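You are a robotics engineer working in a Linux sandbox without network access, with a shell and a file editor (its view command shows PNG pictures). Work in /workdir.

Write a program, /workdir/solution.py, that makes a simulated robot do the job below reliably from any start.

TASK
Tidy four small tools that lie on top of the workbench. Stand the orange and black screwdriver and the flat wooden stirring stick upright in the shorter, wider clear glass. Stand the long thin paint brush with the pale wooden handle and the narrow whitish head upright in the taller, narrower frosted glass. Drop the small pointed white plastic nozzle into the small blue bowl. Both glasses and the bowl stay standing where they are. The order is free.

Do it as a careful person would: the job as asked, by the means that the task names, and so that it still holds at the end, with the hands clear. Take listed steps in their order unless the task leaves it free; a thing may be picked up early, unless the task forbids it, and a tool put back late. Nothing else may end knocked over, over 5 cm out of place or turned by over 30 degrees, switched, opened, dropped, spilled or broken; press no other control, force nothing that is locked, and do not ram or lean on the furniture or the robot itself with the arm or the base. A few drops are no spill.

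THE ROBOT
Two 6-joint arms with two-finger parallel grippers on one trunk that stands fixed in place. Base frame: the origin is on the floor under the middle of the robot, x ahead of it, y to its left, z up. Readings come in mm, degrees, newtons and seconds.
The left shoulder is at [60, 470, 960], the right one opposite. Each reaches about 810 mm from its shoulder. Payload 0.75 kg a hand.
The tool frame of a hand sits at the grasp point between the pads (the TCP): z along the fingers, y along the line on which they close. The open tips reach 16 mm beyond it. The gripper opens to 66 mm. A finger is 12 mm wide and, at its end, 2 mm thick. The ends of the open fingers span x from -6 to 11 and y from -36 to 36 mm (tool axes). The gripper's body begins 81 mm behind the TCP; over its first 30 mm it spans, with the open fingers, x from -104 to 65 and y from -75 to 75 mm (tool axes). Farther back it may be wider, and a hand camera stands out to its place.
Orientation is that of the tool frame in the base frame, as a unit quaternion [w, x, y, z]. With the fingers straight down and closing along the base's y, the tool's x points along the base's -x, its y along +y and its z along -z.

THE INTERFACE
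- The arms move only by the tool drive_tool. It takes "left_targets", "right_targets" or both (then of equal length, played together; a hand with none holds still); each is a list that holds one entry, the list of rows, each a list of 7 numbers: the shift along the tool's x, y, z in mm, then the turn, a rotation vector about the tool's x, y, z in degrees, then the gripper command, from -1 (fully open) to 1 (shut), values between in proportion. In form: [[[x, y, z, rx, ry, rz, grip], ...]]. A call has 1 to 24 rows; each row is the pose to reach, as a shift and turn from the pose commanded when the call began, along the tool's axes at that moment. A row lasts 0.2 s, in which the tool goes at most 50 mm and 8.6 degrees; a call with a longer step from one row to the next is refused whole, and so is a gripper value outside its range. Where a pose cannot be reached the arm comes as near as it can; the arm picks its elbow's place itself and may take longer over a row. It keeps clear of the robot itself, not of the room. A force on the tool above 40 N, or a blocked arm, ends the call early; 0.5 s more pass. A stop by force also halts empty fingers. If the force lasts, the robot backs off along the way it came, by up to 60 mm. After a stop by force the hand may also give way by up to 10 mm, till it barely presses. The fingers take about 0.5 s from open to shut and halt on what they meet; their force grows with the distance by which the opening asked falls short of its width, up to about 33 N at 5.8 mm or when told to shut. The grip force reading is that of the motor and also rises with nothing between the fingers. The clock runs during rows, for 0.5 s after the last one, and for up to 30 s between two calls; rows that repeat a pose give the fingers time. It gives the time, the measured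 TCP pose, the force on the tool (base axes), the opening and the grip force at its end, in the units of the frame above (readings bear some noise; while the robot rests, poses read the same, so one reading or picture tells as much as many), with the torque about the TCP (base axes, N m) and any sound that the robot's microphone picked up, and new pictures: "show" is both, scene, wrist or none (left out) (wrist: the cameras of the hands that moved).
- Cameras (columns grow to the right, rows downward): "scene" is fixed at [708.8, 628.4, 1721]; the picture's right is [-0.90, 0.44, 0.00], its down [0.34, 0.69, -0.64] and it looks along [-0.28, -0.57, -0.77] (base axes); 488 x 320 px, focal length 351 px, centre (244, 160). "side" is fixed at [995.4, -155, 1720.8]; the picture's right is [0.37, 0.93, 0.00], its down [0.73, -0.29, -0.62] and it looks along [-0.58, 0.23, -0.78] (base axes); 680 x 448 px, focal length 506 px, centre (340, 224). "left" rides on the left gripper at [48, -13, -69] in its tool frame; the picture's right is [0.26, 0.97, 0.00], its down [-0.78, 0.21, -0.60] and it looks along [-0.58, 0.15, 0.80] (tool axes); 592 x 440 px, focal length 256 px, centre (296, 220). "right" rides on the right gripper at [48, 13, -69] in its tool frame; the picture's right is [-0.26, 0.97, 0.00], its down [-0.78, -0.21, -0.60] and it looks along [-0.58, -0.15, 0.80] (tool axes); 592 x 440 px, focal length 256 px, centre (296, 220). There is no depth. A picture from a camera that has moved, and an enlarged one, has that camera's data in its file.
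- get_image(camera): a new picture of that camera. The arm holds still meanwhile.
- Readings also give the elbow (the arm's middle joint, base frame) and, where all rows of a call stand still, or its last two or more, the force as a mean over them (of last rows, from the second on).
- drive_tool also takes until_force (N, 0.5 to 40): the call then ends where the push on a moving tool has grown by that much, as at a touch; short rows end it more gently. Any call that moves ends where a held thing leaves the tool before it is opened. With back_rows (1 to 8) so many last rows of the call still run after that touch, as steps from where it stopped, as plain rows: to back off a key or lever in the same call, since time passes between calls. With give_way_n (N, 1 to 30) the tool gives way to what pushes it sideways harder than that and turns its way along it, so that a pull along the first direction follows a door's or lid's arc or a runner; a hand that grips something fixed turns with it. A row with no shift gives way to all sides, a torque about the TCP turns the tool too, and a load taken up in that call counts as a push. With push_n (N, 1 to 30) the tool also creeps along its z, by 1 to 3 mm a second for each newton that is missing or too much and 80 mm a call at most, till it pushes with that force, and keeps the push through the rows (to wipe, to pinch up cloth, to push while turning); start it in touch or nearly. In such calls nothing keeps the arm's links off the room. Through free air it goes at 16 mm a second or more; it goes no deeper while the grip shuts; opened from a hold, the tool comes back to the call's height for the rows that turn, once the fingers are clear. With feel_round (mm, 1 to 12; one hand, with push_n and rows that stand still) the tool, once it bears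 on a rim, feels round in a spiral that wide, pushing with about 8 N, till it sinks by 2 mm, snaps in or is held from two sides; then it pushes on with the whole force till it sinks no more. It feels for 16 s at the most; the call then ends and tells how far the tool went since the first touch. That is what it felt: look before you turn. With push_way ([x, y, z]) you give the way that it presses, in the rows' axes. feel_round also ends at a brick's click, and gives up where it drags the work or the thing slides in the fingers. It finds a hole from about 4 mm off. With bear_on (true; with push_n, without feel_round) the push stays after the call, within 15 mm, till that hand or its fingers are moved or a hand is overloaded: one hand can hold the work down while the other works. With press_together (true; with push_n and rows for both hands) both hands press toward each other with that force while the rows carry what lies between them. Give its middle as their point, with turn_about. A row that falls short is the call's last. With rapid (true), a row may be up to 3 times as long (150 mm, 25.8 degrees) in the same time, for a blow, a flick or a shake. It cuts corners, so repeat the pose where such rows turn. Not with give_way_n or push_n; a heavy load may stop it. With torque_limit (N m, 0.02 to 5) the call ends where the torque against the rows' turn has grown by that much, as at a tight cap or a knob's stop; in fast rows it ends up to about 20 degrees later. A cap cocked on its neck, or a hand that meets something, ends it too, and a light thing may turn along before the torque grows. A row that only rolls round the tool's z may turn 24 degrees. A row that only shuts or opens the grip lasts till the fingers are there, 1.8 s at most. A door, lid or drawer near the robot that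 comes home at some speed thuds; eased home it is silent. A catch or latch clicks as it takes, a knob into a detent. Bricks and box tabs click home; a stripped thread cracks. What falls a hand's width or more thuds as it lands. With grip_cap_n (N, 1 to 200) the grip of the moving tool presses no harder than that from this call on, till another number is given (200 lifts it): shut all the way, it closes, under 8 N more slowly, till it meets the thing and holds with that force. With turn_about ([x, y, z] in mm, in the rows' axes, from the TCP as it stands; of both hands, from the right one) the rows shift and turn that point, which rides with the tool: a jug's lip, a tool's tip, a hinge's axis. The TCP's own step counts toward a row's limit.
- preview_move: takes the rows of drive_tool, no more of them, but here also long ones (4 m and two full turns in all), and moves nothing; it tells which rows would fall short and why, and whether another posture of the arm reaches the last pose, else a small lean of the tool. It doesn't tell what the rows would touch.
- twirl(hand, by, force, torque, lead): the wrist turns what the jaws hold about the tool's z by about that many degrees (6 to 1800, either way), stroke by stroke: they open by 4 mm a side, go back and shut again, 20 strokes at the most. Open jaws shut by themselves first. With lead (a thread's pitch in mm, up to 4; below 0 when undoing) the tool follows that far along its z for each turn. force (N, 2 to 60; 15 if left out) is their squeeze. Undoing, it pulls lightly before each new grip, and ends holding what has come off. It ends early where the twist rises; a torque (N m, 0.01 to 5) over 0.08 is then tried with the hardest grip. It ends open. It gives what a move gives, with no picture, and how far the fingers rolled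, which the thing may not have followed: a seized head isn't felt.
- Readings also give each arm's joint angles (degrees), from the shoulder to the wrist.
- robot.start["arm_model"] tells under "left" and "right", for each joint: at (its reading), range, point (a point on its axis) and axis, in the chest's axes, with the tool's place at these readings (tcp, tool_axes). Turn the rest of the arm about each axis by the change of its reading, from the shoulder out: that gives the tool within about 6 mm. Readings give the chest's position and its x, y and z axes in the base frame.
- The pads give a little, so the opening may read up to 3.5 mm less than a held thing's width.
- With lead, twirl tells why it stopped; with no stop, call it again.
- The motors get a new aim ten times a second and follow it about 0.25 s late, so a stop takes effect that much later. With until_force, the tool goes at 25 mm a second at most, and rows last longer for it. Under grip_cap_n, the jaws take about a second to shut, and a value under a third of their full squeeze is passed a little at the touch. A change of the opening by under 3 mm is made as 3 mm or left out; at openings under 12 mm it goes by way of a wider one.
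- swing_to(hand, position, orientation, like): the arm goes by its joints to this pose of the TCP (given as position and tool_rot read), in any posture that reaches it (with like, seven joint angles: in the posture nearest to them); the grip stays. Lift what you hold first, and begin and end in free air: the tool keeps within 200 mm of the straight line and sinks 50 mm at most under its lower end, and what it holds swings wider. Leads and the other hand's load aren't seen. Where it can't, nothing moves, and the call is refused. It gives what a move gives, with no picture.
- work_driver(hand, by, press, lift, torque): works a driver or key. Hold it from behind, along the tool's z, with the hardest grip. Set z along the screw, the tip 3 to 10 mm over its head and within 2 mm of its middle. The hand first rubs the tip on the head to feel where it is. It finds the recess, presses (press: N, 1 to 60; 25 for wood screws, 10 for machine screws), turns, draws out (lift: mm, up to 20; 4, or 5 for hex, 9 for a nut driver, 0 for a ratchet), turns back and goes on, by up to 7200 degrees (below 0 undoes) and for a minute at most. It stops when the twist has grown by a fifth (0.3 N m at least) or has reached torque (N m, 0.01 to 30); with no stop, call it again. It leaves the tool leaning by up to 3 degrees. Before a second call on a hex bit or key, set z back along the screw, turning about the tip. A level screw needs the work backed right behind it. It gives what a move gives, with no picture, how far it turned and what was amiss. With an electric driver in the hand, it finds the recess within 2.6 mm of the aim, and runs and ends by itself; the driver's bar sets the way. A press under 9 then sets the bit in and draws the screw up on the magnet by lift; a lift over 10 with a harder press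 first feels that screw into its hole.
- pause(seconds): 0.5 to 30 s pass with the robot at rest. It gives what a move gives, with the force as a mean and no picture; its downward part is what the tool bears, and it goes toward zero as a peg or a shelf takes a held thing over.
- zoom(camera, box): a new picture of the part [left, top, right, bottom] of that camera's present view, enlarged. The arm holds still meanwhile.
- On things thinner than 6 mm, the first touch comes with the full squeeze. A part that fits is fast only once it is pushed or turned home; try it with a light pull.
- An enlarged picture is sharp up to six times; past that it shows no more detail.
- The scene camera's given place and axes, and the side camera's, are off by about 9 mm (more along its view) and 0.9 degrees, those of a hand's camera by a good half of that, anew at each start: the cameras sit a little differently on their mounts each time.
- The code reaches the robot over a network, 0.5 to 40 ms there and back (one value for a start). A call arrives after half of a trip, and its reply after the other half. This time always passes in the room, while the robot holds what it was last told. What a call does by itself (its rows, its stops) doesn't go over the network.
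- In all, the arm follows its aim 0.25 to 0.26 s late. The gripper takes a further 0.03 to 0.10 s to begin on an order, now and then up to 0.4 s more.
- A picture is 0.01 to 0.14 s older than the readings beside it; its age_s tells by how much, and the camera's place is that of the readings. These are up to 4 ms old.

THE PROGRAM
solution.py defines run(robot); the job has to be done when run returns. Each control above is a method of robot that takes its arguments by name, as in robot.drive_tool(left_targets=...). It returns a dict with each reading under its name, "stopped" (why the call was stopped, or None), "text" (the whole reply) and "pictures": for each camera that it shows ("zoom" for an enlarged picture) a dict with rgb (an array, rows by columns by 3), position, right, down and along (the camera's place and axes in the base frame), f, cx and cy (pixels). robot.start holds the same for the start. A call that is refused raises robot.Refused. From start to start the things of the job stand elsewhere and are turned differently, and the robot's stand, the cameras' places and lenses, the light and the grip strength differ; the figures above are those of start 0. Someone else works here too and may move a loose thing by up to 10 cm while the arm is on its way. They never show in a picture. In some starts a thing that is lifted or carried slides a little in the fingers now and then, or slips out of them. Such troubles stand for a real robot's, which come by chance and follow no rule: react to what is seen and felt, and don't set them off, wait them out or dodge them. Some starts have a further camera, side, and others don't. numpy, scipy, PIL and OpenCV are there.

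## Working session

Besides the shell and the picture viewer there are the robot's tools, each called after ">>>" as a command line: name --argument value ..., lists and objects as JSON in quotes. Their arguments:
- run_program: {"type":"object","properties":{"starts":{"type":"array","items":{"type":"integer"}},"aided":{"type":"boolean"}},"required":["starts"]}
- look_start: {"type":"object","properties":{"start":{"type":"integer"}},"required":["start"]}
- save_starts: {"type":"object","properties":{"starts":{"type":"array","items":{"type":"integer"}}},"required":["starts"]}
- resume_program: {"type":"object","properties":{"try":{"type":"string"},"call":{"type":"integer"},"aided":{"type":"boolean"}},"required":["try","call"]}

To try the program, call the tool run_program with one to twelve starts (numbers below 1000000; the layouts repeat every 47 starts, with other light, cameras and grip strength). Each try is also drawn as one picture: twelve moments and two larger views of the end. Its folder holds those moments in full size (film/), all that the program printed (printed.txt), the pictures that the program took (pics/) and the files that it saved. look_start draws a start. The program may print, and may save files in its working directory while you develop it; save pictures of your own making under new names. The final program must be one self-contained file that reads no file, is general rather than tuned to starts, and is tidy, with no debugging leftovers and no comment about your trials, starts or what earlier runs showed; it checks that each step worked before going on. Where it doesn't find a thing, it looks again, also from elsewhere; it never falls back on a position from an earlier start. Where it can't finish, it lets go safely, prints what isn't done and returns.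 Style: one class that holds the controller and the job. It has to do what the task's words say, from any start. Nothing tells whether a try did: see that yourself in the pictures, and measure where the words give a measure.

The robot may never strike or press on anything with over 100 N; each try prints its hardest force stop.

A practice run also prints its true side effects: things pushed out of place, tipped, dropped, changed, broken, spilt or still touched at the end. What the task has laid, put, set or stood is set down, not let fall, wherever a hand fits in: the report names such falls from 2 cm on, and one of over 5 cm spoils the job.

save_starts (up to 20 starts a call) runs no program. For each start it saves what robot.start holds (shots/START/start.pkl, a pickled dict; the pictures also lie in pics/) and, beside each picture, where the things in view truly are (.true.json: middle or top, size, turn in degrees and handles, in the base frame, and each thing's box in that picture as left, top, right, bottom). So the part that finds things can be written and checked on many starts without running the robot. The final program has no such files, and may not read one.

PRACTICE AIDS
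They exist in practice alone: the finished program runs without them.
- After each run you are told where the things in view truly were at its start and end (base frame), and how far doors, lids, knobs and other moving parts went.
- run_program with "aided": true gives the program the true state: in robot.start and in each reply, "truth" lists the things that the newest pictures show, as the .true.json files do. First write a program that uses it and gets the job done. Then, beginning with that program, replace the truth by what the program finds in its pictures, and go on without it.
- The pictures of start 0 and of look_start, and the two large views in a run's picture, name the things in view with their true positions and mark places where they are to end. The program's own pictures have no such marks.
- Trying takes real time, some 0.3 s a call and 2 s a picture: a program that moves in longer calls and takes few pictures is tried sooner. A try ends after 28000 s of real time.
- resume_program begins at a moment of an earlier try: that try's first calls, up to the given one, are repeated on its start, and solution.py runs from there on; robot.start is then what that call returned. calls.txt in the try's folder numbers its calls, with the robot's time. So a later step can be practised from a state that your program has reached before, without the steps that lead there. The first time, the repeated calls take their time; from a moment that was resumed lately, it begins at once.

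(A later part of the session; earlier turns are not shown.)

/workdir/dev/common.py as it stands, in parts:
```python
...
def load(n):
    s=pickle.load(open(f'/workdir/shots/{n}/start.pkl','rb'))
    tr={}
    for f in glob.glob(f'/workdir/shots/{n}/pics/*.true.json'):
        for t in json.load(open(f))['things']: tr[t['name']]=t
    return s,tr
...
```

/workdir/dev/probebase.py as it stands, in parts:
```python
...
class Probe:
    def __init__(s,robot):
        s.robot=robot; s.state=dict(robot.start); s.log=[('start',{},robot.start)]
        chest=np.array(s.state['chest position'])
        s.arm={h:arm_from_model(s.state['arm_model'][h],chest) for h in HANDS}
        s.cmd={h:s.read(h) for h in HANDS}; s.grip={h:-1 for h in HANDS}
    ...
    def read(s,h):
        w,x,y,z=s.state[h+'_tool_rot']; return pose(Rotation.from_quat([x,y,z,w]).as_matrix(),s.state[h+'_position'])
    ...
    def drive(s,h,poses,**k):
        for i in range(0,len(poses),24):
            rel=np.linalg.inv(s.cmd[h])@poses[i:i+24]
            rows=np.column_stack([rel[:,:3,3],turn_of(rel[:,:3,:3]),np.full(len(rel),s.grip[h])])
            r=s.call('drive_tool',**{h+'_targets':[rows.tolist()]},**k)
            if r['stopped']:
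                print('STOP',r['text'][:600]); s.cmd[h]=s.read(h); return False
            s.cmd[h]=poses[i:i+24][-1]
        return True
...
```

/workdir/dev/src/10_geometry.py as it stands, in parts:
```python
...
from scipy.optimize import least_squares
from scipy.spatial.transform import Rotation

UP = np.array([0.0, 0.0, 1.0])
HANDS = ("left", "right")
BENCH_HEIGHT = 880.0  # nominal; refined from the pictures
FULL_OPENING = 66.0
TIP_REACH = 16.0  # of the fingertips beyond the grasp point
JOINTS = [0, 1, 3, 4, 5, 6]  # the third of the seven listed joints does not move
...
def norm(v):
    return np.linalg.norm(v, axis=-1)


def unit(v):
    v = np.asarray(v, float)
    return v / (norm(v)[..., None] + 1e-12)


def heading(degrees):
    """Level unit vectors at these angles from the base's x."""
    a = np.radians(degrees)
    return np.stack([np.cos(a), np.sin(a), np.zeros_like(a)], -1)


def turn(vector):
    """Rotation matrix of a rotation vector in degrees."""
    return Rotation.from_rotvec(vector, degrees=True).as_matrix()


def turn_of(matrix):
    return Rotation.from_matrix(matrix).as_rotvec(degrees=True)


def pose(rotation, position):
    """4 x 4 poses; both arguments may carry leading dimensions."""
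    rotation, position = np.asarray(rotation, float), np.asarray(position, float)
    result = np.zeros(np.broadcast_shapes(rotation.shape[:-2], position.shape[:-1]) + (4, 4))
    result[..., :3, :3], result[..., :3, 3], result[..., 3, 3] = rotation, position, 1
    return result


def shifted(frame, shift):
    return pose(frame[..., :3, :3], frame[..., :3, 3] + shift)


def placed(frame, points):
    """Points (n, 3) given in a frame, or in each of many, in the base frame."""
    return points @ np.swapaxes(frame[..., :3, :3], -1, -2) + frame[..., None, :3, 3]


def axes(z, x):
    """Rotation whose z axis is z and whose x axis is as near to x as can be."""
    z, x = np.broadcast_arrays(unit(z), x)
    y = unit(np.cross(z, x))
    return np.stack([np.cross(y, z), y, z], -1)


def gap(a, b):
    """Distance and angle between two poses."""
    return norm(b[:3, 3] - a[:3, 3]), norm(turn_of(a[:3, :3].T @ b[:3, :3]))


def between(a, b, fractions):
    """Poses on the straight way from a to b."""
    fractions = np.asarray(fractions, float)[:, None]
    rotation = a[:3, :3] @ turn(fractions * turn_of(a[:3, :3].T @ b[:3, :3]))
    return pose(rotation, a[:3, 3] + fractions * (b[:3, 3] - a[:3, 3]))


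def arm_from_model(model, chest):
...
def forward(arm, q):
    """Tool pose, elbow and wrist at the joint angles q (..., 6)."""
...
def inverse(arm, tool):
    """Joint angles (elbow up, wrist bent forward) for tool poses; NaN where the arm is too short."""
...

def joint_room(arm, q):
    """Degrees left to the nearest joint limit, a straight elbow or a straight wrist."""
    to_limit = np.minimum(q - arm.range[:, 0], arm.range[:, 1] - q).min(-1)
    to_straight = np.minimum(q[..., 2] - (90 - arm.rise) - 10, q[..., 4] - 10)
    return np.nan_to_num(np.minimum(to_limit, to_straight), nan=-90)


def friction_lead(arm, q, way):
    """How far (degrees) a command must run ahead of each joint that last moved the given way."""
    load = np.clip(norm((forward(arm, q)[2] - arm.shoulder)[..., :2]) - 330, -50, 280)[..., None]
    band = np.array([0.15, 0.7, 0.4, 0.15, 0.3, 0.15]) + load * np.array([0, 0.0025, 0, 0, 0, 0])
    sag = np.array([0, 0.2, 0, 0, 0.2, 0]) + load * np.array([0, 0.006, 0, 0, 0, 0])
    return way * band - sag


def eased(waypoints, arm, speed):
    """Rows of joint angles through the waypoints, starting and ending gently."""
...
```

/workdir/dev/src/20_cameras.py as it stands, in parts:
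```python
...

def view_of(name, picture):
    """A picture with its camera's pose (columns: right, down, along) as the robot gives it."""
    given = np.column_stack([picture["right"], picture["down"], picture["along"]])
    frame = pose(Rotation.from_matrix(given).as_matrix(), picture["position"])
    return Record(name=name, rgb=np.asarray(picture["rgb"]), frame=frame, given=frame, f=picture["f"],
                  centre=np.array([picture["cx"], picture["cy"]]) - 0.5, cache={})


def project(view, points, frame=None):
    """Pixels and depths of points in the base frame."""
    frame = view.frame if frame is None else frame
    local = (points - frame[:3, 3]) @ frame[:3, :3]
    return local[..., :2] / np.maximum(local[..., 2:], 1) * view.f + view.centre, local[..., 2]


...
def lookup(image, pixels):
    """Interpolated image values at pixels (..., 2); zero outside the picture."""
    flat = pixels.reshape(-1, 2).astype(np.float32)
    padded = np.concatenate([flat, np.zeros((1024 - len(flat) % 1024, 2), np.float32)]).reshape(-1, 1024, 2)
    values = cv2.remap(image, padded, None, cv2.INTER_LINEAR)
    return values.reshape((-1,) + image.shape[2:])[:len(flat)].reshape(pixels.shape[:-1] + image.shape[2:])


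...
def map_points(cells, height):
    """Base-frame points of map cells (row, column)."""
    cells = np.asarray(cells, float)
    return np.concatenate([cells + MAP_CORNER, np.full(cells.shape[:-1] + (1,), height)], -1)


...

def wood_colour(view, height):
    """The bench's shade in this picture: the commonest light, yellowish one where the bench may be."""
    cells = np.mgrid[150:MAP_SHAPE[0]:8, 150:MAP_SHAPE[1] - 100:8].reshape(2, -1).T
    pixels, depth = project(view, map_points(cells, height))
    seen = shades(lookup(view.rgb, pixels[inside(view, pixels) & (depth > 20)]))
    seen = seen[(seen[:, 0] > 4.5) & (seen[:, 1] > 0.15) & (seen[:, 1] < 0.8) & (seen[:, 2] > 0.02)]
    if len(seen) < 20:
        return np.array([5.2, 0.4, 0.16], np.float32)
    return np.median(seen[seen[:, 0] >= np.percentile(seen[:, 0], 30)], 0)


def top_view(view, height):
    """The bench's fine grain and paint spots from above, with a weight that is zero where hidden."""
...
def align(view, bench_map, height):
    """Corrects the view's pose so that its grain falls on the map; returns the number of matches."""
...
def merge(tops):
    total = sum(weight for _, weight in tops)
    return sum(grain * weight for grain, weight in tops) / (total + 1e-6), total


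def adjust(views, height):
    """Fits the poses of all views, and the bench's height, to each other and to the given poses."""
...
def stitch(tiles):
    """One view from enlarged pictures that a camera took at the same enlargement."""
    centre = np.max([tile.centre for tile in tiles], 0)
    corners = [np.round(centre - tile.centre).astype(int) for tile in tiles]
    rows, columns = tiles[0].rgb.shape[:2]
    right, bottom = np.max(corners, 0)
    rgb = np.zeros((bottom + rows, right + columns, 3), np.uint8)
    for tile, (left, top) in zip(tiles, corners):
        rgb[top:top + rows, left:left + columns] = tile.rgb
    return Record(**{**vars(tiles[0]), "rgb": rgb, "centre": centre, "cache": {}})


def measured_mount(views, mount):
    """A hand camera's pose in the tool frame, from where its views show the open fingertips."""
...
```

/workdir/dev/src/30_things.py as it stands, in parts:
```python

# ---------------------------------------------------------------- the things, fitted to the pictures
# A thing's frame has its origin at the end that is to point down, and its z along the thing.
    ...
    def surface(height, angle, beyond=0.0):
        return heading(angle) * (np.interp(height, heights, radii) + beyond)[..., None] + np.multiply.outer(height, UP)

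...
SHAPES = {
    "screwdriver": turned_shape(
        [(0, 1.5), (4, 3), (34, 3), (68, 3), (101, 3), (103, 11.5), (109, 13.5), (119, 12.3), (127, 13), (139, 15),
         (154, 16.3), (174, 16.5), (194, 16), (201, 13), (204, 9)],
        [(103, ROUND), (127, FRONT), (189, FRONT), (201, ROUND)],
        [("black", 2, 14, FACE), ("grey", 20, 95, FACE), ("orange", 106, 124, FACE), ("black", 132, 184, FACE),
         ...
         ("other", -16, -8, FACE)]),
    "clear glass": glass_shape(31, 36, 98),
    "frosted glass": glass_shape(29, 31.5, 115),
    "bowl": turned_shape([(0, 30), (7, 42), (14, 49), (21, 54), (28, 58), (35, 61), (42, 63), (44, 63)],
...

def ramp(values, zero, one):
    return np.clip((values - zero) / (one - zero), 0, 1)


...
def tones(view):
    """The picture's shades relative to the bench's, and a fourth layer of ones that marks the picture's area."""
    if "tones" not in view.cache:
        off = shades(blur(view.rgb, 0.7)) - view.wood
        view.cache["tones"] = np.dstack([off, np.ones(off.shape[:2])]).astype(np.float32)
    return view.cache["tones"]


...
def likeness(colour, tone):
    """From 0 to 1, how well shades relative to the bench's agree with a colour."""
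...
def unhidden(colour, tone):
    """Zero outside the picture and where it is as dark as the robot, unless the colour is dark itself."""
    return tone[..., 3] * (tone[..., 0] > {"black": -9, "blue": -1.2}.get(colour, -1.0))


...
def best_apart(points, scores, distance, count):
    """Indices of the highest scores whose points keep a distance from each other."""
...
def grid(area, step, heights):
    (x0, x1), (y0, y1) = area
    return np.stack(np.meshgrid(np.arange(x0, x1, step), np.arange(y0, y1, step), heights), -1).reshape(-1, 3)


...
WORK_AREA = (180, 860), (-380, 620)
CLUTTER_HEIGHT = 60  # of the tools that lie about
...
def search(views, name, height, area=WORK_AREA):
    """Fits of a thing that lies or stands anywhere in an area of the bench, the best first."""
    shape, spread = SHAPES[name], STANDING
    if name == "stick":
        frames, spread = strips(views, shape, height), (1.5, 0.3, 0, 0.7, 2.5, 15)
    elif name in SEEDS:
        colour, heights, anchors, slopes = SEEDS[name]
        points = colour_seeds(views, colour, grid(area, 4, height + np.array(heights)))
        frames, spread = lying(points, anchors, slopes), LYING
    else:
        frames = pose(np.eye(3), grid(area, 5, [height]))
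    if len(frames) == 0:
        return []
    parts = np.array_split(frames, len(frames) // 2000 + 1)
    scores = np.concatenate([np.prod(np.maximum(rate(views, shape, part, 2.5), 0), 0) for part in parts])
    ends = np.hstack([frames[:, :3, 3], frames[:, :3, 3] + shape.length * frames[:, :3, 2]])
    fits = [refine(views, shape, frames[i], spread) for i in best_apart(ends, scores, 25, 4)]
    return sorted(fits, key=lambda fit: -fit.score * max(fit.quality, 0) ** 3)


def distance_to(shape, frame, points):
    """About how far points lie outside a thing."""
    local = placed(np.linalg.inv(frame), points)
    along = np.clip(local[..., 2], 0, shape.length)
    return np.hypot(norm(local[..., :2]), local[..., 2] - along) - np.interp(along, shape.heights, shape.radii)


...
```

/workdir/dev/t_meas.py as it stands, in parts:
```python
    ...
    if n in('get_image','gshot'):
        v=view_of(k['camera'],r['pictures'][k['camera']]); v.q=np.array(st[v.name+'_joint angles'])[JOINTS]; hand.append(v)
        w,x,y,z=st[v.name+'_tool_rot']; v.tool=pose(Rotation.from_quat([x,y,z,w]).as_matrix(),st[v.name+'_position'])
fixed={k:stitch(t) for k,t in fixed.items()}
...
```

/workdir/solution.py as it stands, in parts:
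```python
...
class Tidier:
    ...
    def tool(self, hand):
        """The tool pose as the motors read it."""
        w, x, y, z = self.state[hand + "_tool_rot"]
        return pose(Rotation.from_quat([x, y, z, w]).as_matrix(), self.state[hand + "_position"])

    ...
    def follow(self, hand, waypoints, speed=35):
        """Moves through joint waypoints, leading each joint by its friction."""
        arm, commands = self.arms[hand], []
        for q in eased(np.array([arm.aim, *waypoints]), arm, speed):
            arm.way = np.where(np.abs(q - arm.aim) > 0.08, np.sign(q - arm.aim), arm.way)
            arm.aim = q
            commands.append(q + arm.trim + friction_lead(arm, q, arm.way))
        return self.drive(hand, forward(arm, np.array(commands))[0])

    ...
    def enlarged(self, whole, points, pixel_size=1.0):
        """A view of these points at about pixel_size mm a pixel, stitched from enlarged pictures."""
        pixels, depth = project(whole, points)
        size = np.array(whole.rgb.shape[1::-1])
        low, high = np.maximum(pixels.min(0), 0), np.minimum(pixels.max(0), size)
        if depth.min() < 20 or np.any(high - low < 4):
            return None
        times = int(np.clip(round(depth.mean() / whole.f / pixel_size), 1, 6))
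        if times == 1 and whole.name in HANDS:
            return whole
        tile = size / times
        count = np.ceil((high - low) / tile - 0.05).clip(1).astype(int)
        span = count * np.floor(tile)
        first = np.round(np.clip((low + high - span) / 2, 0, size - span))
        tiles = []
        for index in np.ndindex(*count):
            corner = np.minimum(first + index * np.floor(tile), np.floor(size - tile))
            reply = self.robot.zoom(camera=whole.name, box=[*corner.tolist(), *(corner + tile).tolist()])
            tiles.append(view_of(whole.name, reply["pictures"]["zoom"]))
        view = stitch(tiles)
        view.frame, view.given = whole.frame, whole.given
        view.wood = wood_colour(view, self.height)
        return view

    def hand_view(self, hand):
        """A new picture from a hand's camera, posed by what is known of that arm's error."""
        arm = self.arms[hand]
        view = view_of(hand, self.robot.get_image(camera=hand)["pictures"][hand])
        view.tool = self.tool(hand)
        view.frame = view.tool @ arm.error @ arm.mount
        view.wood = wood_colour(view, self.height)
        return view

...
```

View /workdir/dev/a.png

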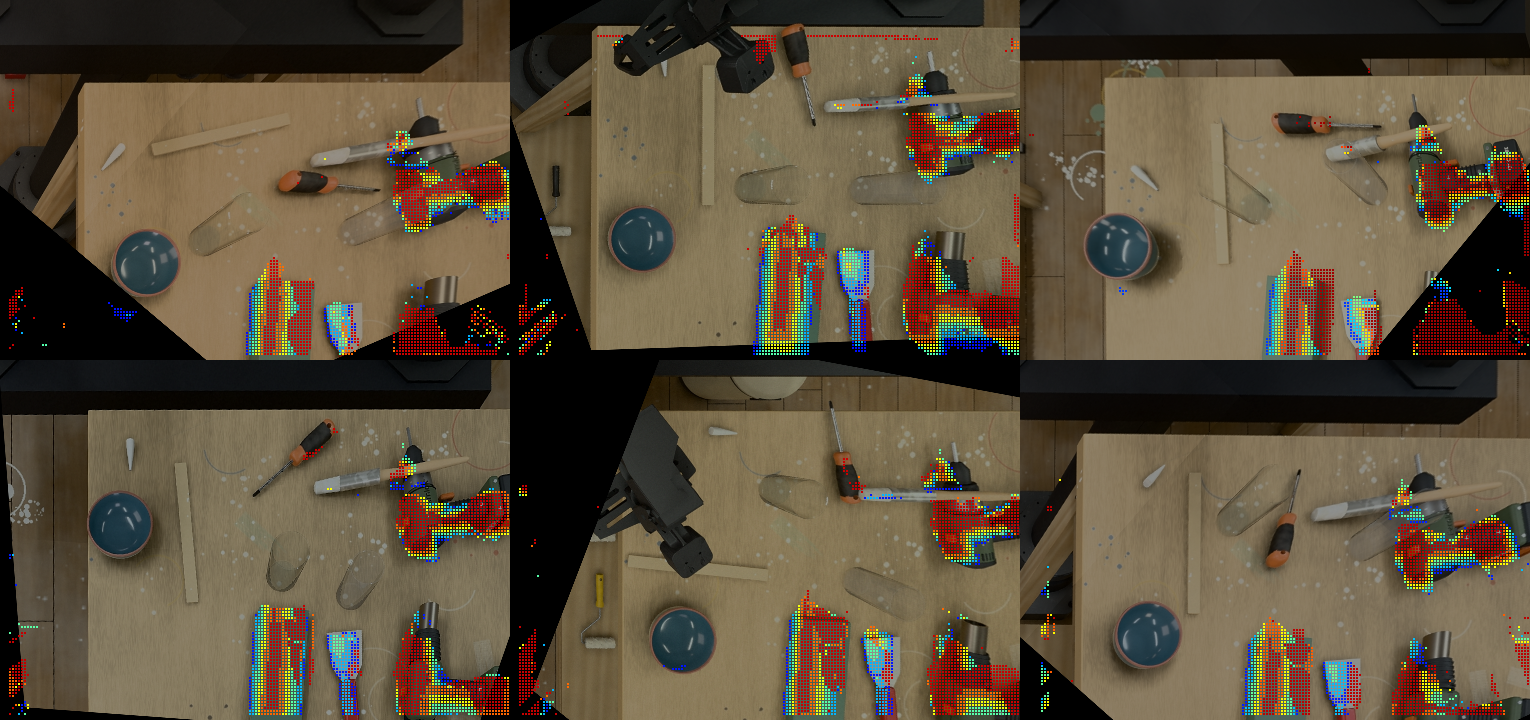

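```bash
cd /workdir/dev; python - <<'EOF'
s=open('src/10_geometry.py').read()
s=s.replace("from scipy.spatial.transform import Rotation","from scipy.spatial import cKDTree\nfrom scipy.spatial.transform import Rotation")
a=s.index('def joint_room'); b=s.index('def friction_lead')
s=s[:a]+'''def joint_room(arm, q):
    """Degrees left to the nearest joint limit, a straight wrist or (two millimetres for one) a stretched arm."""
    to_limit = np.minimum(q - arm.range[:, 0], arm.range[:, 1] - q).min(-1)
    bend = np.radians(np.maximum(q[..., 2] - 90 + arm.rise, 0))
    to_stretched = ((arm.upper + arm.fore) * (1 - np.cos(bend / 2)) - 3) / 2
    return np.nan_to_num(np.min([to_limit, to_stretched, q[..., 4] - 10], 0), nan=-90)


'''+s[b:]
s=s.replace('''def turn(vector):
    """Rotation matrix of a rotation vector in degrees."""''','''def turn(vector):
    """Rotation matrices of rotation vectors in degrees."""''')
s=s.replace('''def placed(frame''','''def backed(tool, distance):
    """Tool poses drawn back along the fingers."""
    return shifted(tool, -np.asarray(distance)[..., None] * tool[..., :3, 2])


def placed(frame''')
open('src/10_geometry.py','w').write(s)

s=open('src/20_cameras.py').read()
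s=s.replace('''    for tile, (left, top) in zip(tiles, corners):
        rgb[top:top + rows, left:left + columns] = tile.rgb
    return Record(**{**vars(tiles[0]), "rgb": rgb, "centre": centre, "cache": {}})''','''    darkest = min(tiles, key=lambda tile: tile.wood[0])
    for tile, (left, top) in zip(tiles, corners):  # each has its own exposure
        rgb[top:top + rows, left:left + columns] = tile.rgb * np.exp(darkest.wood[0] - tile.wood[0])
    return Record(**{**vars(darkest), "rgb": rgb, "centre": centre, "cache": {}})''')
s=s.replace('''def view_of(name, picture):
    """A picture with its camera's pose (columns: right, down, along) as the robot gives it."""''','''def view_of(name, picture, frame=None):
    """A picture with its camera's pose (columns: right, down, along): as the robot gives it, and as believed."""''')
s=s.replace('''    given = np.column_stack([picture["right"], picture["down"], picture["along"]])
    frame = pose(Rotation.from_matrix(given).as_matrix(), picture["position"])
    return Record(name=name, rgb=np.asarray(picture["rgb"]), frame=frame, given=frame, f=picture["f"],
                  centre=np.array([picture["cx"], picture["cy"]]) - 0.5, cache={})''','''    rotation = Rotation.from_matrix(np.column_stack([picture["right"], picture["down"], picture["along"]]))
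    given = pose(rotation.as_matrix(), picture["position"])
    view = Record(name=name, rgb=np.asarray(picture["rgb"]), given=given, frame=given if frame is None else frame,
                  f=picture["f"], centre=np.array([picture["cx"], picture["cy"]]) - 0.5, cache={})
    view.wood = wood_colour(view)
    return view''')
s=s.replace("def wood_colour(view, height):","def wood_colour(view):").replace("pixels, depth = project(view, map_points(cells, height))\n    seen","pixels, depth = project(view, map_points(cells, BENCH_HEIGHT))\n    seen")
open('src/20_cameras.py','w').write(s)

s=open('src/30_things.py').read()
s=s[:s.index('def distance_to')]+'''def search_inside(views, name, holder):
    """The best fit of a thing that stands or lies in its glass or bowl."""
    shape, random, count = SHAPES[name], np.random.default_rng(0), 6000
    way = heading(random.uniform(0, 360, count))
    spot = holder[:3, 3] + UP * FLOORS[HOMES[name]] + heading(random.uniform(0, 360, count)) * 22 * np.sqrt(
        random.random((count, 1)))
    if name == "nozzle":
        frames, spread = pose(axes(way, UP), spot + UP * 10 - way * 22), (10, 8, 0, 3, 4, 4)
    else:
        axis = UP + way * random.uniform(0, 0.6, (count, 1))
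        frames = pose(axes(axis, way + random.normal(0, 0.3, (count, 3))), spot)
        spread = (3, 3, 20 * shape.flat, 5, 5, 3)
    return best_fits(views, shape, frames, spread)[0]


def skin(shape):
    """Points about six millimetres apart on a thing's surface."""
    if shape.flat:
        return np.array([(0, y, z) for y in np.linspace(-1, 1, 5) * shape.radii[0]
                         for z in np.arange(0, shape.length + 1, 5)])
    profile = np.column_stack([shape.heights, shape.radii])
    run = np.concatenate([[0], np.cumsum(norm(np.diff(profile, axis=0)))])
    marks = np.linspace(0, run[-1], int(run[-1] / 6) + 2)
    return np.concatenate([heading(np.linspace(0, 360, int(radius) + 4)) * radius + UP * height for height, radius
                           in zip(np.interp(marks, run, shape.heights), np.interp(marks, run, shape.radii))])


def clutter(views, height, known):
    """Points of the other things on the bench: most views show no bare wood through them."""
    levels = np.arange(0, CLUTTER_HEIGHT + 1, 10)
    cells = grid(WORK_AREA, 6, height + levels).reshape(len(range(*WORK_AREA[1], 6)), -1, len(levels), 3)
    bare, covered = np.zeros((2,) + cells.shape[:3])
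    for view in views:
        tone = lookup(tones(view), project(view, cells)[0])
        shown = unhidden("wood" if view.name in HANDS else "black", tone)
        wood = likeness("wood", tone) * ramp(tone[..., 0], -0.9, -0.6)
        bare, covered = bare + shown * wood, covered + shown * (1 - wood)
    on_bench = np.cumsum((bare > 4 * covered + 1)[..., :1], 1) > 3
    solid = (on_bench & (covered > 2 * bare + 0.5) & (cKDTree(known).query(cells)[0] > 12))[..., 2:]
    solid = cv2.morphologyEx(np.cumprod(solid, 2).astype(np.uint8), cv2.MORPH_OPEN, np.ones((3, 3)))
    return cells[:, :, 2:][solid > 0]
'''
s=s.replace('''    if len(frames) == 0:
        return []
    parts =''','''    return best_fits(views, shape, frames, spread)


def best_fits(views, shape, frames, spread):
    """Fits from the most promising of many frames, the best first."""
    if len(frames) == 0:
        return []
    parts =''')
s=s.replace('''for i in best_apart(ends, scores, 25, 4)]''','''for i in best_apart(ends, scores + 1e-9, 25, 4)]''')
s=s.replace('''def ramp(''','''HOMES = {"nozzle": "bowl", "stick": "clear glass", "screwdriver": "clear glass", "brush": "frosted glass"}
FLOORS = {"bowl": 6.0, "clear glass": 11.0, "frosted glass": 6.0}  # inside, over the bench


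def ramp(''',1).replace("}\n\n\nHOMES","}\nHOMES")
open('src/30_things.py','w').write(s)
EOF
cat > src/40_planning.py <<'EOF'


# ---------------------------------------------------------------- where a hand may go

HOVER = 90.0  # a hand's distance before it goes for a thing, and after it lets go
GRIPS = {  # places along the thing (the best first), the hand's slants toward its top, rolls about it, opening
    "nozzle": ((11,), (0, -15, 15, -30, 30), (0, -10, 10), 44),
    "stick": ((165, 150, 190, 215, 240), (0, 10, 20, 30, 40), (0,), 48),
    "screwdriver": ((160, 148, 175), (10, 0, 20, 30, 40), (0, -12, 12), 62),
    "brush": ((142, 136, 150, 165, 185, 240), (20, 10, 0, 30, 40), (0, -15, 15, -30, 30), 44),
}
LEANS = {"stick": (9, 8), "screwdriver": (16, -2), "brush": (4, -3)}  # degrees, and the foot's shift that way


def hand_balls(opening):
    """Centres and radii of balls that cover the gripper, in the tool frame."""
    finger = [(0, 1, 10, 6), (0, 4, -1, 9), (-6, 8, -17, 10), (6, 8, -17, 10), (-12, 12, -38, 13), (13, 12, -38, 14),
              (-12, 12, -60, 15), (13, 12, -60, 16)]
    return np.array([(x, side * (opening / 2 + y), z, r) for x, y, z, r in finger for side in (1, -1)]
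                    + [(0, y, -89, 25) for y in (-56, -28, 0, 28, 56)]
                    + [(45, 0, -82, 28), (-50, 0, -108, 24), (-86, 0, -118, 38), (-10, 0, -122, 34),
                       (0, 0, -162, 36), (0, 0, -200, 42)])


def arm_balls(arm, q, opening, load=None):
    """Centres (..., n, 3) and radii of balls that cover an arm and what it holds; the fingertips come first."""
    tool, elbow, wrist = forward(arm, q)
    hand, steps = hand_balls(opening), np.linspace(0.2, 1, 5)[:, None]
    centres = [placed(tool @ arm.error, hand[:, :3]), wrist[..., None, :] + steps * (elbow - wrist)[..., None, :],
               arm.shoulder + steps * (elbow - arm.shoulder)[..., None, :]]
    radii = [hand[:, 3], np.full(10, 45.0)]
    if load:
        shape = SHAPES[load.name]
        along = np.linspace(shape.radii[0], shape.length - shape.radii[-1], int(shape.length / 15))
        centres.append(placed(tool @ load.frame, along[:, None] * UP))
        radii.append(np.interp(along, shape.heights, shape.radii))
    return np.concatenate(centres, -2), np.concatenate(radii)


def clearance(room, centres, radii):
    """The least distance from balls to the things, the other arm and (but for the fingertips) the bench."""
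    to_things = np.minimum(room.things.query(centres, distance_upper_bound=110)[0], 110)
    to_arm = np.minimum(room.arm.query(centres, distance_upper_bound=160)[0], 160) - 45
    to_bench = centres[..., 2] - room.height + 40 * (np.arange(len(radii)) < 8)
    return (np.min([to_things, to_arm, to_bench], 0) - radii).min(-1)


def awkwardness(room, arm, tools, opening, load=None, wanted=8.0):
    """A cost for each tool pose (as it would read) that grows near joint limits and obstacles."""
    q = inverse(arm, tools)
    spare = joint_room(arm, q)
    cost, reached = np.full(spare.shape, np.inf), spare > 1
    if reached.any():
        free = clearance(room, *arm_balls(arm, q[reached], opening, load))
        cost[reached] = np.where(free > 1, (wanted / np.maximum(free, 1)) ** 2 + (6 / spare[reached]) ** 2, np.inf)
    return cost


def hidden_share(eyes, points, centres, radii):
    """The share of the sight lines from eyes (..., 3) to points that balls (..., n, 3) cut."""
    sight = (points - eyes[..., None, :])[..., None, :]
    to_ball = (centres - eyes[..., None, :])[..., None, :, :]
    share = np.clip((to_ball * sight).sum(-1) / (sight * sight).sum(-1), 0, 1)[..., None]
    return (norm(to_ball - share * sight) < radii).any(-1).mean(-1)


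def route(room, arm, goal, opening, load, random):
    """Joint waypoints that bow around obstacles to a goal, and the least clearance on the way."""
    steps = np.linspace(0, 1, 31)[:, None]
    direct, bows = arm.aim + steps * (goal - arm.aim), np.sin(np.pi * steps * [1, 2, 3])
    scale = np.outer([1, 0.5, 0.25], [12, 16, 16, 20, 20, 25])
    mean, scatter, best = np.zeros((3, 6)), scale, (np.inf, direct, -np.inf)
    for attempt in range(12):
        bends = np.concatenate([mean[None], mean + scatter * random.standard_normal((70, 3, 6))])
        paths = direct + bows @ bends
        free = clearance(room, *arm_balls(arm, paths, opening, load))
        spare = np.minimum(joint_room(arm, paths), 8)
        spare -= np.minimum(spare[:, :1], spare[:, -1:])
        cost = (np.square(np.maximum(45 - free, 0) / 10).mean(1) + np.square(np.maximum(12 - free.min(1), 0)) / 10
                + np.square(np.minimum(spare, 0)).sum(1) / 10 + np.square(bends / scale).sum((1, 2)) / 100)
        order = np.argsort(cost)
        if cost[order[0]] < best[0]:
            best = cost[order[0]], paths[order[0]], free[order[0], 1:].min() - min(free[order[0], 0], 0)
        if best[0] < 0.05 or (attempt >= 5 and best[2] > 15):
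            break
        mean, scatter = bends[order[:8]].mean(0), 0.4 * scatter + 0.6 * bends[order[:8]].std(0)
    return best[1][1:], best[2]


def grips(name, frame, height):
    """Tool poses in a lying thing's frame that pinch it, and what each costs."""
    places, slants, rolls, opening = GRIPS[name]
    place, slant, roll, side = (a.ravel() for a in np.meshgrid(places, slants, rolls, (1, -1)))
    fingers = -heading(roll) * np.cos(np.radians(slant))[:, None] - UP * np.sin(np.radians(slant))[:, None]
    grip = pose(axes(fingers, side[:, None] * UP), place[:, None] * UP)
    tips = np.array([(x, y, TIP_REACH) for x in (-6, 6) for y in (-opening / 2, opening / 2)])
    spare = {"stick": 0, "nozzle": 1}.get(name, 4)
    sunk = height + spare - placed(frame @ grip, tips)[..., 2].min(1)
    back = np.maximum(sunk / -(frame @ grip)[:, 2, 2], 0)
    cost = ((place - places[0]) / 60) ** 2 + ((slant - slants[0]) / 40) ** 2 + (roll / 30) ** 2
    return backed(grip, back), cost + (0 if name == "stick" else (np.maximum(back - 6, 0) / 5) ** 2)


def rests(name, random, count):
    """Frames, relative to its glass or bowl, in which a thing may be let go, and what each costs."""
    shape, floor = SHAPES[name], FLOORS[HOMES[name]]
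    way, spin = heading(random.uniform(0, 360, count)), random.normal(size=(count, 3))
    if name == "nozzle":
        slope, over = random.uniform(-0.8, 0.8, (count, 1)), random.uniform(4, 14, (count, 1))
        axis, aside = unit(way + UP * slope), random.normal(0, 8, (count, 3)) * [1, 1, 0]
        lowest = np.minimum(-shape.radii[0], shape.length * axis[:, 2:] - shape.radii[-1])
        frames = pose(axes(axis, spin), aside - 22 * axis * [1, 1, 0] + UP * (floor + over - lowest))
        return frames, (slope[:, 0] / 0.8) ** 2 + (over[:, 0] / 12) ** 2 + (norm(aside) / 25) ** 2
    lean, shift = LEANS[name]
    axis = UP + way * np.tan(np.radians(lean))
    facing_rim = way * random.choice([-1, 1], (count, 1))
    return pose(axes(axis, facing_rim if shape.flat else spin), UP * (floor + 2) + way * shift), np.zeros(count)
EOF
cat > src/50_control.py <<'EOF'


# ---------------------------------------------------------------- the controller and the job

PARKED = {"left": (250.0, 470.0, 1200.0), "right": (250.0, -470.0, 1200.0)}
SURVEY = {"left": [(480, 330), (560, 230), (520, 60)], "right": [(480, -200), (580, -100), (520, 60)]}
FOUND = {"screwdriver": 0.45, "brush": 0.5, "stick": 0.5, "nozzle": 0.66, "clear glass": 0.4, "frosted glass": 0.36,
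         "bowl": 0.55}  # the least quality of a fit that counts


class Setback(Exception):
    """A step did not work; the job takes stock and goes on from what it finds."""


class Tidier:
    def __init__(self, robot):
        self.robot, self.state = robot, dict(robot.start)
        self.random = np.random.default_rng(0)
        self.cameras = {name: view_of(name, picture) for name, picture in robot.start["pictures"].items()}
        self.fixed = [name for name in self.cameras if name not in HANDS]
        self.arms = {}
        for hand in HANDS:
            arm = arm_from_model(self.state["arm_model"][hand], np.array(self.state["chest position"]))
            arm.command, arm.aim = self.tool(hand), self.joints(hand)
            arm.way, arm.trim, arm.opening, arm.load = np.zeros(6), np.zeros(6), FULL_OPENING, None
            arm.mount = arm.given_mount = np.linalg.inv(arm.command) @ self.cameras[hand].given
            arm.error = np.eye(4)  # the true tool pose in the frame of the one that is read
            self.arms[hand] = arm
        self.height, self.map = BENCH_HEIGHT, None
        self.things, self.clutter, self.done = {}, np.zeros((0, 3)), set()

    # ------------------------------------------------------------ moving

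    def tool(self, hand):
        """The tool pose as the motors read it."""
        w, x, y, z = self.state[hand + "_tool_rot"]
        return pose(Rotation.from_quat([x, y, z, w]).as_matrix(), self.state[hand + "_position"])

    def joints(self, hand):
        return np.array(self.state[hand + "_joint angles"])[JOINTS]

    def width(self, hand):
        return self.state[hand + "_gripper_width"]

    def drive(self, hand, poses, **options):
        """Commands these tool poses, one a row."""
        arm, rows = self.arms[hand], []
        for target in poses:
            last = rows[-1] if rows else arm.command
            count = int(np.max(np.array(gap(last, target)) / [48, 8.2])) + 1
            rows.extend(between(last, target, np.arange(1, count + 1) / count))
        grip = 1 - 2 * arm.opening / FULL_OPENING
        for part in np.array_split(np.array(rows), -(-len(rows) // 24)):
            steps = np.linalg.inv(arm.command) @ part
            table = np.column_stack([steps[:, :3, 3], turn_of(steps[:, :3, :3]), np.full(len(part), grip)])
            self.state.update(self.robot.drive_tool(**{hand + "_targets": [table.tolist()]}, **options))
            if self.state["stopped"]:
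                arm.command, arm.aim, arm.trim = self.tool(hand), self.joints(hand), np.zeros(6)
                raise Setback(f"the {hand} hand was stopped: {self.state['stopped']}")
            arm.command = part[-1]

    def grip(self, hand, opening, **options):
        arm = self.arms[hand]
        arm.opening = opening
        self.drive(hand, [arm.command] * 3, **options)

    def follow(self, hand, waypoints, speed):
        """Moves through joint waypoints, leading each joint by its friction."""
        arm, commands = self.arms[hand], []
        for q in eased(np.array([arm.aim, *waypoints]), arm, speed):
            arm.way = np.where(np.abs(q - arm.aim) > 0.08, np.sign(q - arm.aim), arm.way)
            arm.aim = q
            commands.append(q + arm.trim + friction_lead(arm, q, arm.way))
        self.drive(hand, forward(arm, np.array(commands))[0])
        if np.abs(self.joints(hand) - arm.aim).max() > 15:
            arm.aim = self.joints(hand)
            raise Setback(f"the {hand} arm did not follow its way")

    def settle(self, hand, tolerance=2.0, rounds=4):
        """Trims the command until the readings show the pose aimed at."""
        arm = self.arms[hand]
        for _ in range(rounds):
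            distance, angle = gap(self.tool(hand), forward(arm, arm.aim)[0])
            if distance < tolerance and angle < tolerance / 2:
                return
            miss = np.clip(arm.aim - self.joints(hand), -2, 2)
            miss[np.abs(miss) < 0.12] = 0
            arm.trim = np.clip(arm.trim + np.where(miss * arm.way < 0, 0.5, 0.9) * miss, -3, 3)
            arm.way = np.where(miss != 0, np.sign(miss), arm.way)
            self.drive(hand, [forward(arm, arm.aim + arm.trim + friction_lead(arm, arm.aim, arm.way))[0]])

    def glide(self, hand, tool, speed=15):
        """Moves straight to a tool pose, as it would read."""
        arm = self.arms[hand]
        waypoints = inverse(arm, between(forward(arm, arm.aim)[0], tool, np.linspace(0, 1, 7)))
        if joint_room(arm, waypoints).min() < -5 or np.abs(np.diff(waypoints, axis=0)).max() > 40:
            raise Setback(f"the {hand} hand cannot go straight on")
        self.follow(hand, waypoints[1:], speed)

    def travel(self, hand, tool):
        """Moves around all obstacles to a tool pose, as it would read."""
        arm = self.arms[hand]
        goal, room = inverse(arm, tool), self.room(hand)
        if joint_room(arm, goal) < -5:
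            raise Setback(f"the {hand} hand cannot reach its goal")
        for _ in range(3 * (np.abs(goal - arm.aim).max() > 0.5)):
            waypoints, free = route(room, arm, goal, self.width(hand), arm.load, self.random)
            if free > 4:
                return self.follow(hand, waypoints, 30 if arm.load else 42)
        if np.abs(goal - arm.aim).max() > 0.5:
            raise Setback(f"the {hand} hand finds no free way")

    def park(self):
        for hand in sorted(HANDS, key=lambda hand: -self.tool(hand)[0, 3]):
            self.travel(hand, pose(axes(-UP, -heading(0.0)), PARKED[hand]))
            if self.arms[hand].opening < FULL_OPENING:
                self.grip(hand, FULL_OPENING)

    def room(self, hand, without=(), other_at=None):
        """What a hand has to keep clear of."""
        other = self.arms[other_hand(hand)]
        held = [arm.load.name for arm in self.arms.values() if arm.load]
        points = [self.skin_of(name) for name in self.things if name not in [*without, *held]]
        q = other.aim[None] if other_at is None else np.vstack([other.aim, other_at])
        return Record(things=cKDTree(np.concatenate([self.clutter, *points])), height=self.height,
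                      arm=cKDTree(arm_balls(other, q, FULL_OPENING, other.load)[0].reshape(-1, 3)))

    def skin_of(self, name):
        return placed(self.things[name], skin(SHAPES[name]))

    # ------------------------------------------------------------ looking

    def enlarged(self, whole, points, pixel_size=1.0):
        """A view of these points at about pixel_size mm a pixel, stitched from enlarged pictures."""
        pixels, depth = project(whole, points)
        size = np.array(whole.rgb.shape[1::-1])
        low, high = np.maximum(pixels.min(0) - 8, 0), np.minimum(pixels.max(0) + 8, size)
        if depth.min() < 20 or np.any(high - low < 4):
            return []
        times = int(np.clip(round(depth.mean() / whole.f / pixel_size), 1, 6))
        tile = size / times
        count = np.ceil((high - low) / tile - 0.08).clip(1, times).astype(int)
        span = count * np.floor(tile)
        first = np.round(np.clip((low + high - span) / 2, 0, size - span))
        tiles = []
        for index in np.ndindex(*count):
            corner = np.minimum(first + index * np.floor(tile), np.floor(size - tile))
            reply = self.robot.zoom(camera=whole.name, box=[*corner.tolist(), *(corner + tile).tolist()])
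            tiles.append(view_of(whole.name, reply["pictures"]["zoom"], whole.frame))
        return [stitch(tiles)]

    def fixed_views(self, points, pixel_size=1.0):
        return [view for name in self.fixed for view in self.enlarged(self.cameras[name], points, pixel_size)]

    def hand_view(self, hand):
        """A new picture from a hand's camera, posed by what is known of that arm's error."""
        arm = self.arms[hand]
        view = view_of(hand, self.robot.get_image(camera=hand)["pictures"][hand])
        view.tool = view.given @ np.linalg.inv(arm.given_mount)
        view.frame = view.tool @ arm.error @ arm.mount
        return view

    def learn_error(self, view):
        arm = self.arms[view.name]
        arm.error = np.linalg.inv(view.tool) @ view.frame @ np.linalg.inv(arm.mount)

    def aligned_views(self, hand):
        """A hand's new view, if the bench's grain tells where it was taken from."""
        view = self.hand_view(hand)
        if align(view, self.map, self.height) < 14:
            return []
        self.learn_error(view)
        return [view]

    def watch(self, hand, points, other_at=None):
        """Takes a hand to where its camera sees these points, out of the other arm's and the cameras' way."""
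        arm, middle, count = self.arms[hand], points.mean(0), 1500
        outward = np.degrees(np.arctan2(*(middle - arm.shoulder)[1::-1]))
        way, slant = outward + self.random.normal(0, 30, count), np.radians(self.random.uniform(25, 62, (count, 1)))
        along, distance = heading(way) * np.sin(slant) - UP * np.cos(slant), self.random.uniform(280, 560, count)
        right = heading(way + 90 + self.random.normal(0, 15, count))
        eyes = middle - distance[:, None] * along
        tools = pose(axes(along, right), eyes) @ np.linalg.inv(arm.error @ arm.mount)
        cost = awkwardness(self.room(hand, other_at=other_at), arm, tools, FULL_OPENING, wanted=35)
        cost += ((distance - 340) / 250) ** 2 + (np.maximum(self.height + 200 - tools[:, 2, 3], 0) / 40) ** 2
        tools, eyes, cost = (a[np.argsort(cost)[:150]] for a in (tools, eyes, cost))
        if not np.isfinite(cost[0]):
            raise Setback(f"the {hand} hand finds no place to look from")
        other = self.arms[other_hand(hand)]
        own = arm_balls(arm, np.nan_to_num(inverse(arm, tools)), FULL_OPENING)
        cost += 3 * hidden_share(eyes, points, own[0][:, :12], own[1][:12])
        cost += 4 * hidden_share(eyes, points, *arm_balls(other, other.aim if other_at is None else other_at[0], 30))
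        for name in self.fixed:
            eye = self.cameras[name].frame[:3, 3]
            cost += 2 * hidden_share(eye, points, *own)
            cost += 0.5 * (unit((eyes - middle) * [1, 1, 0]) @ unit((eye - middle) * [1, 1, 0])) ** 2
        self.travel(hand, tools[np.argmin(cost)])

    def look_down(self, hand, spot):
        """Points a hand's camera at a spot of the bench from high above."""
        arm, target = self.arms[hand], np.array([*spot, self.height])
        outward = unit((target - arm.shoulder) * [1, 1, 0])
        rotation = axes(0.15 * outward - UP, -outward)
        self.travel(hand, pose(rotation, target - 320 * rotation @ unit([-0.65, 0, 0.75])))

    def area_points(self):
        return np.array([(x, y, self.height + z) for x in (220, 800) for y in (-320, 520) for z in (0, 100)])

    def survey(self):
        """Looks the bench over with all cameras, and brings their views into one frame."""
        self.park()
        fixed = sorted(self.fixed_views(self.area_points()), key=lambda view: -view.f)
        taken = []
        for hand in HANDS:
            for spot in SURVEY[hand]:
                self.look_down(hand, spot)
                taken.append(self.hand_view(hand))
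            self.park()
            arm = self.arms[hand]
            mount = measured_mount([view for view in taken if view.name == hand], arm.given_mount)
            arm.mount = arm.mount if mount is None else mount
        views = fixed[:1]
        for view in 2 * (fixed[1:] + taken):
            if not any(view is known for known in views):
                if align(view, merge([top_view(known, self.height) for known in views]), self.height):
                    views.append(view)
        for view in taken:
            view.given = view.tool @ self.arms[view.name].mount
        for _ in range(2):
            self.height = adjust(views, self.height)
        self.map = merge([top_view(view, self.height) for view in views])
        for view in views:
            if view.name in HANDS:
                self.learn_error(view)
            else:
                self.cameras[view.name].frame = view.frame
        self.fixed = [view.name for view in views if view.name not in HANDS]
        return views

    def find(self, name, views):
        """Looks for a thing in these views, a tool also in its glass or bowl, and notes where it is."""
        last = self.things.pop(name, None)
        if HOMES.get(name) in self.things and name in self.handled:
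            holder = self.things[HOMES[name]]
            fit = search_inside(views, name, holder)
            if fit.quality > 0.75 * FOUND[name] and is_inside(name, fit.frame, holder):
                self.things[name] = fit.frame
                self.done.add(name)
                return True
        areas = [WORK_AREA] if last is None else [np.round(last[:2, 3:] + [-200, 200]), WORK_AREA]
        for area in areas:
            for fit in search(views, name, self.height, area):
                if fit.quality > FOUND[name] and not self.is_other_thing(name, fit.frame):
                    self.things[name] = fit.frame
                    self.done.discard(name)
                    return True
        return False

    def is_other_thing(self, name, frame):
        middle = placed(frame, UP[None] * SHAPES[name].length / 2)
        return any(cKDTree(placed(other, np.outer(np.arange(0, SHAPES[key].length, 5), UP))).query(middle)[0] < 14
                   for key, other in self.things.items())

    def take_stock(self, views=None):
        """Finds every thing anew; what the fixed cameras miss, the hands look for."""
        if views is None:
            self.park()
            views = self.fixed_views(self.area_points())
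            for hand in HANDS:
                self.look_down(hand, SURVEY[hand][0])
                views += self.aligned_views(hand)
        last = dict(self.things)
        missing = [name for name in STOCK if not self.find(name, views)]
        spots = [last[name][:2, 3] for name in missing if name in last] + SURVEY["left"] + SURVEY["right"]
        for spot in spots:
            if not missing:
                break
            self.things.update({name: last[name] for name in missing if name in last})
            for hand in HANDS:
                try:
                    self.watch(hand, np.array([[*spot, self.height + 30]]) + 40 * heading(np.arange(0.0, 360, 90)))
                    views = views + self.aligned_views(hand)
                except Setback as setback:
                    print(setback)
            missing = [name for name in missing if not self.find(name, views)]
        self.done -= set(missing)
        return views
EOF
```

```text
(no output)
```

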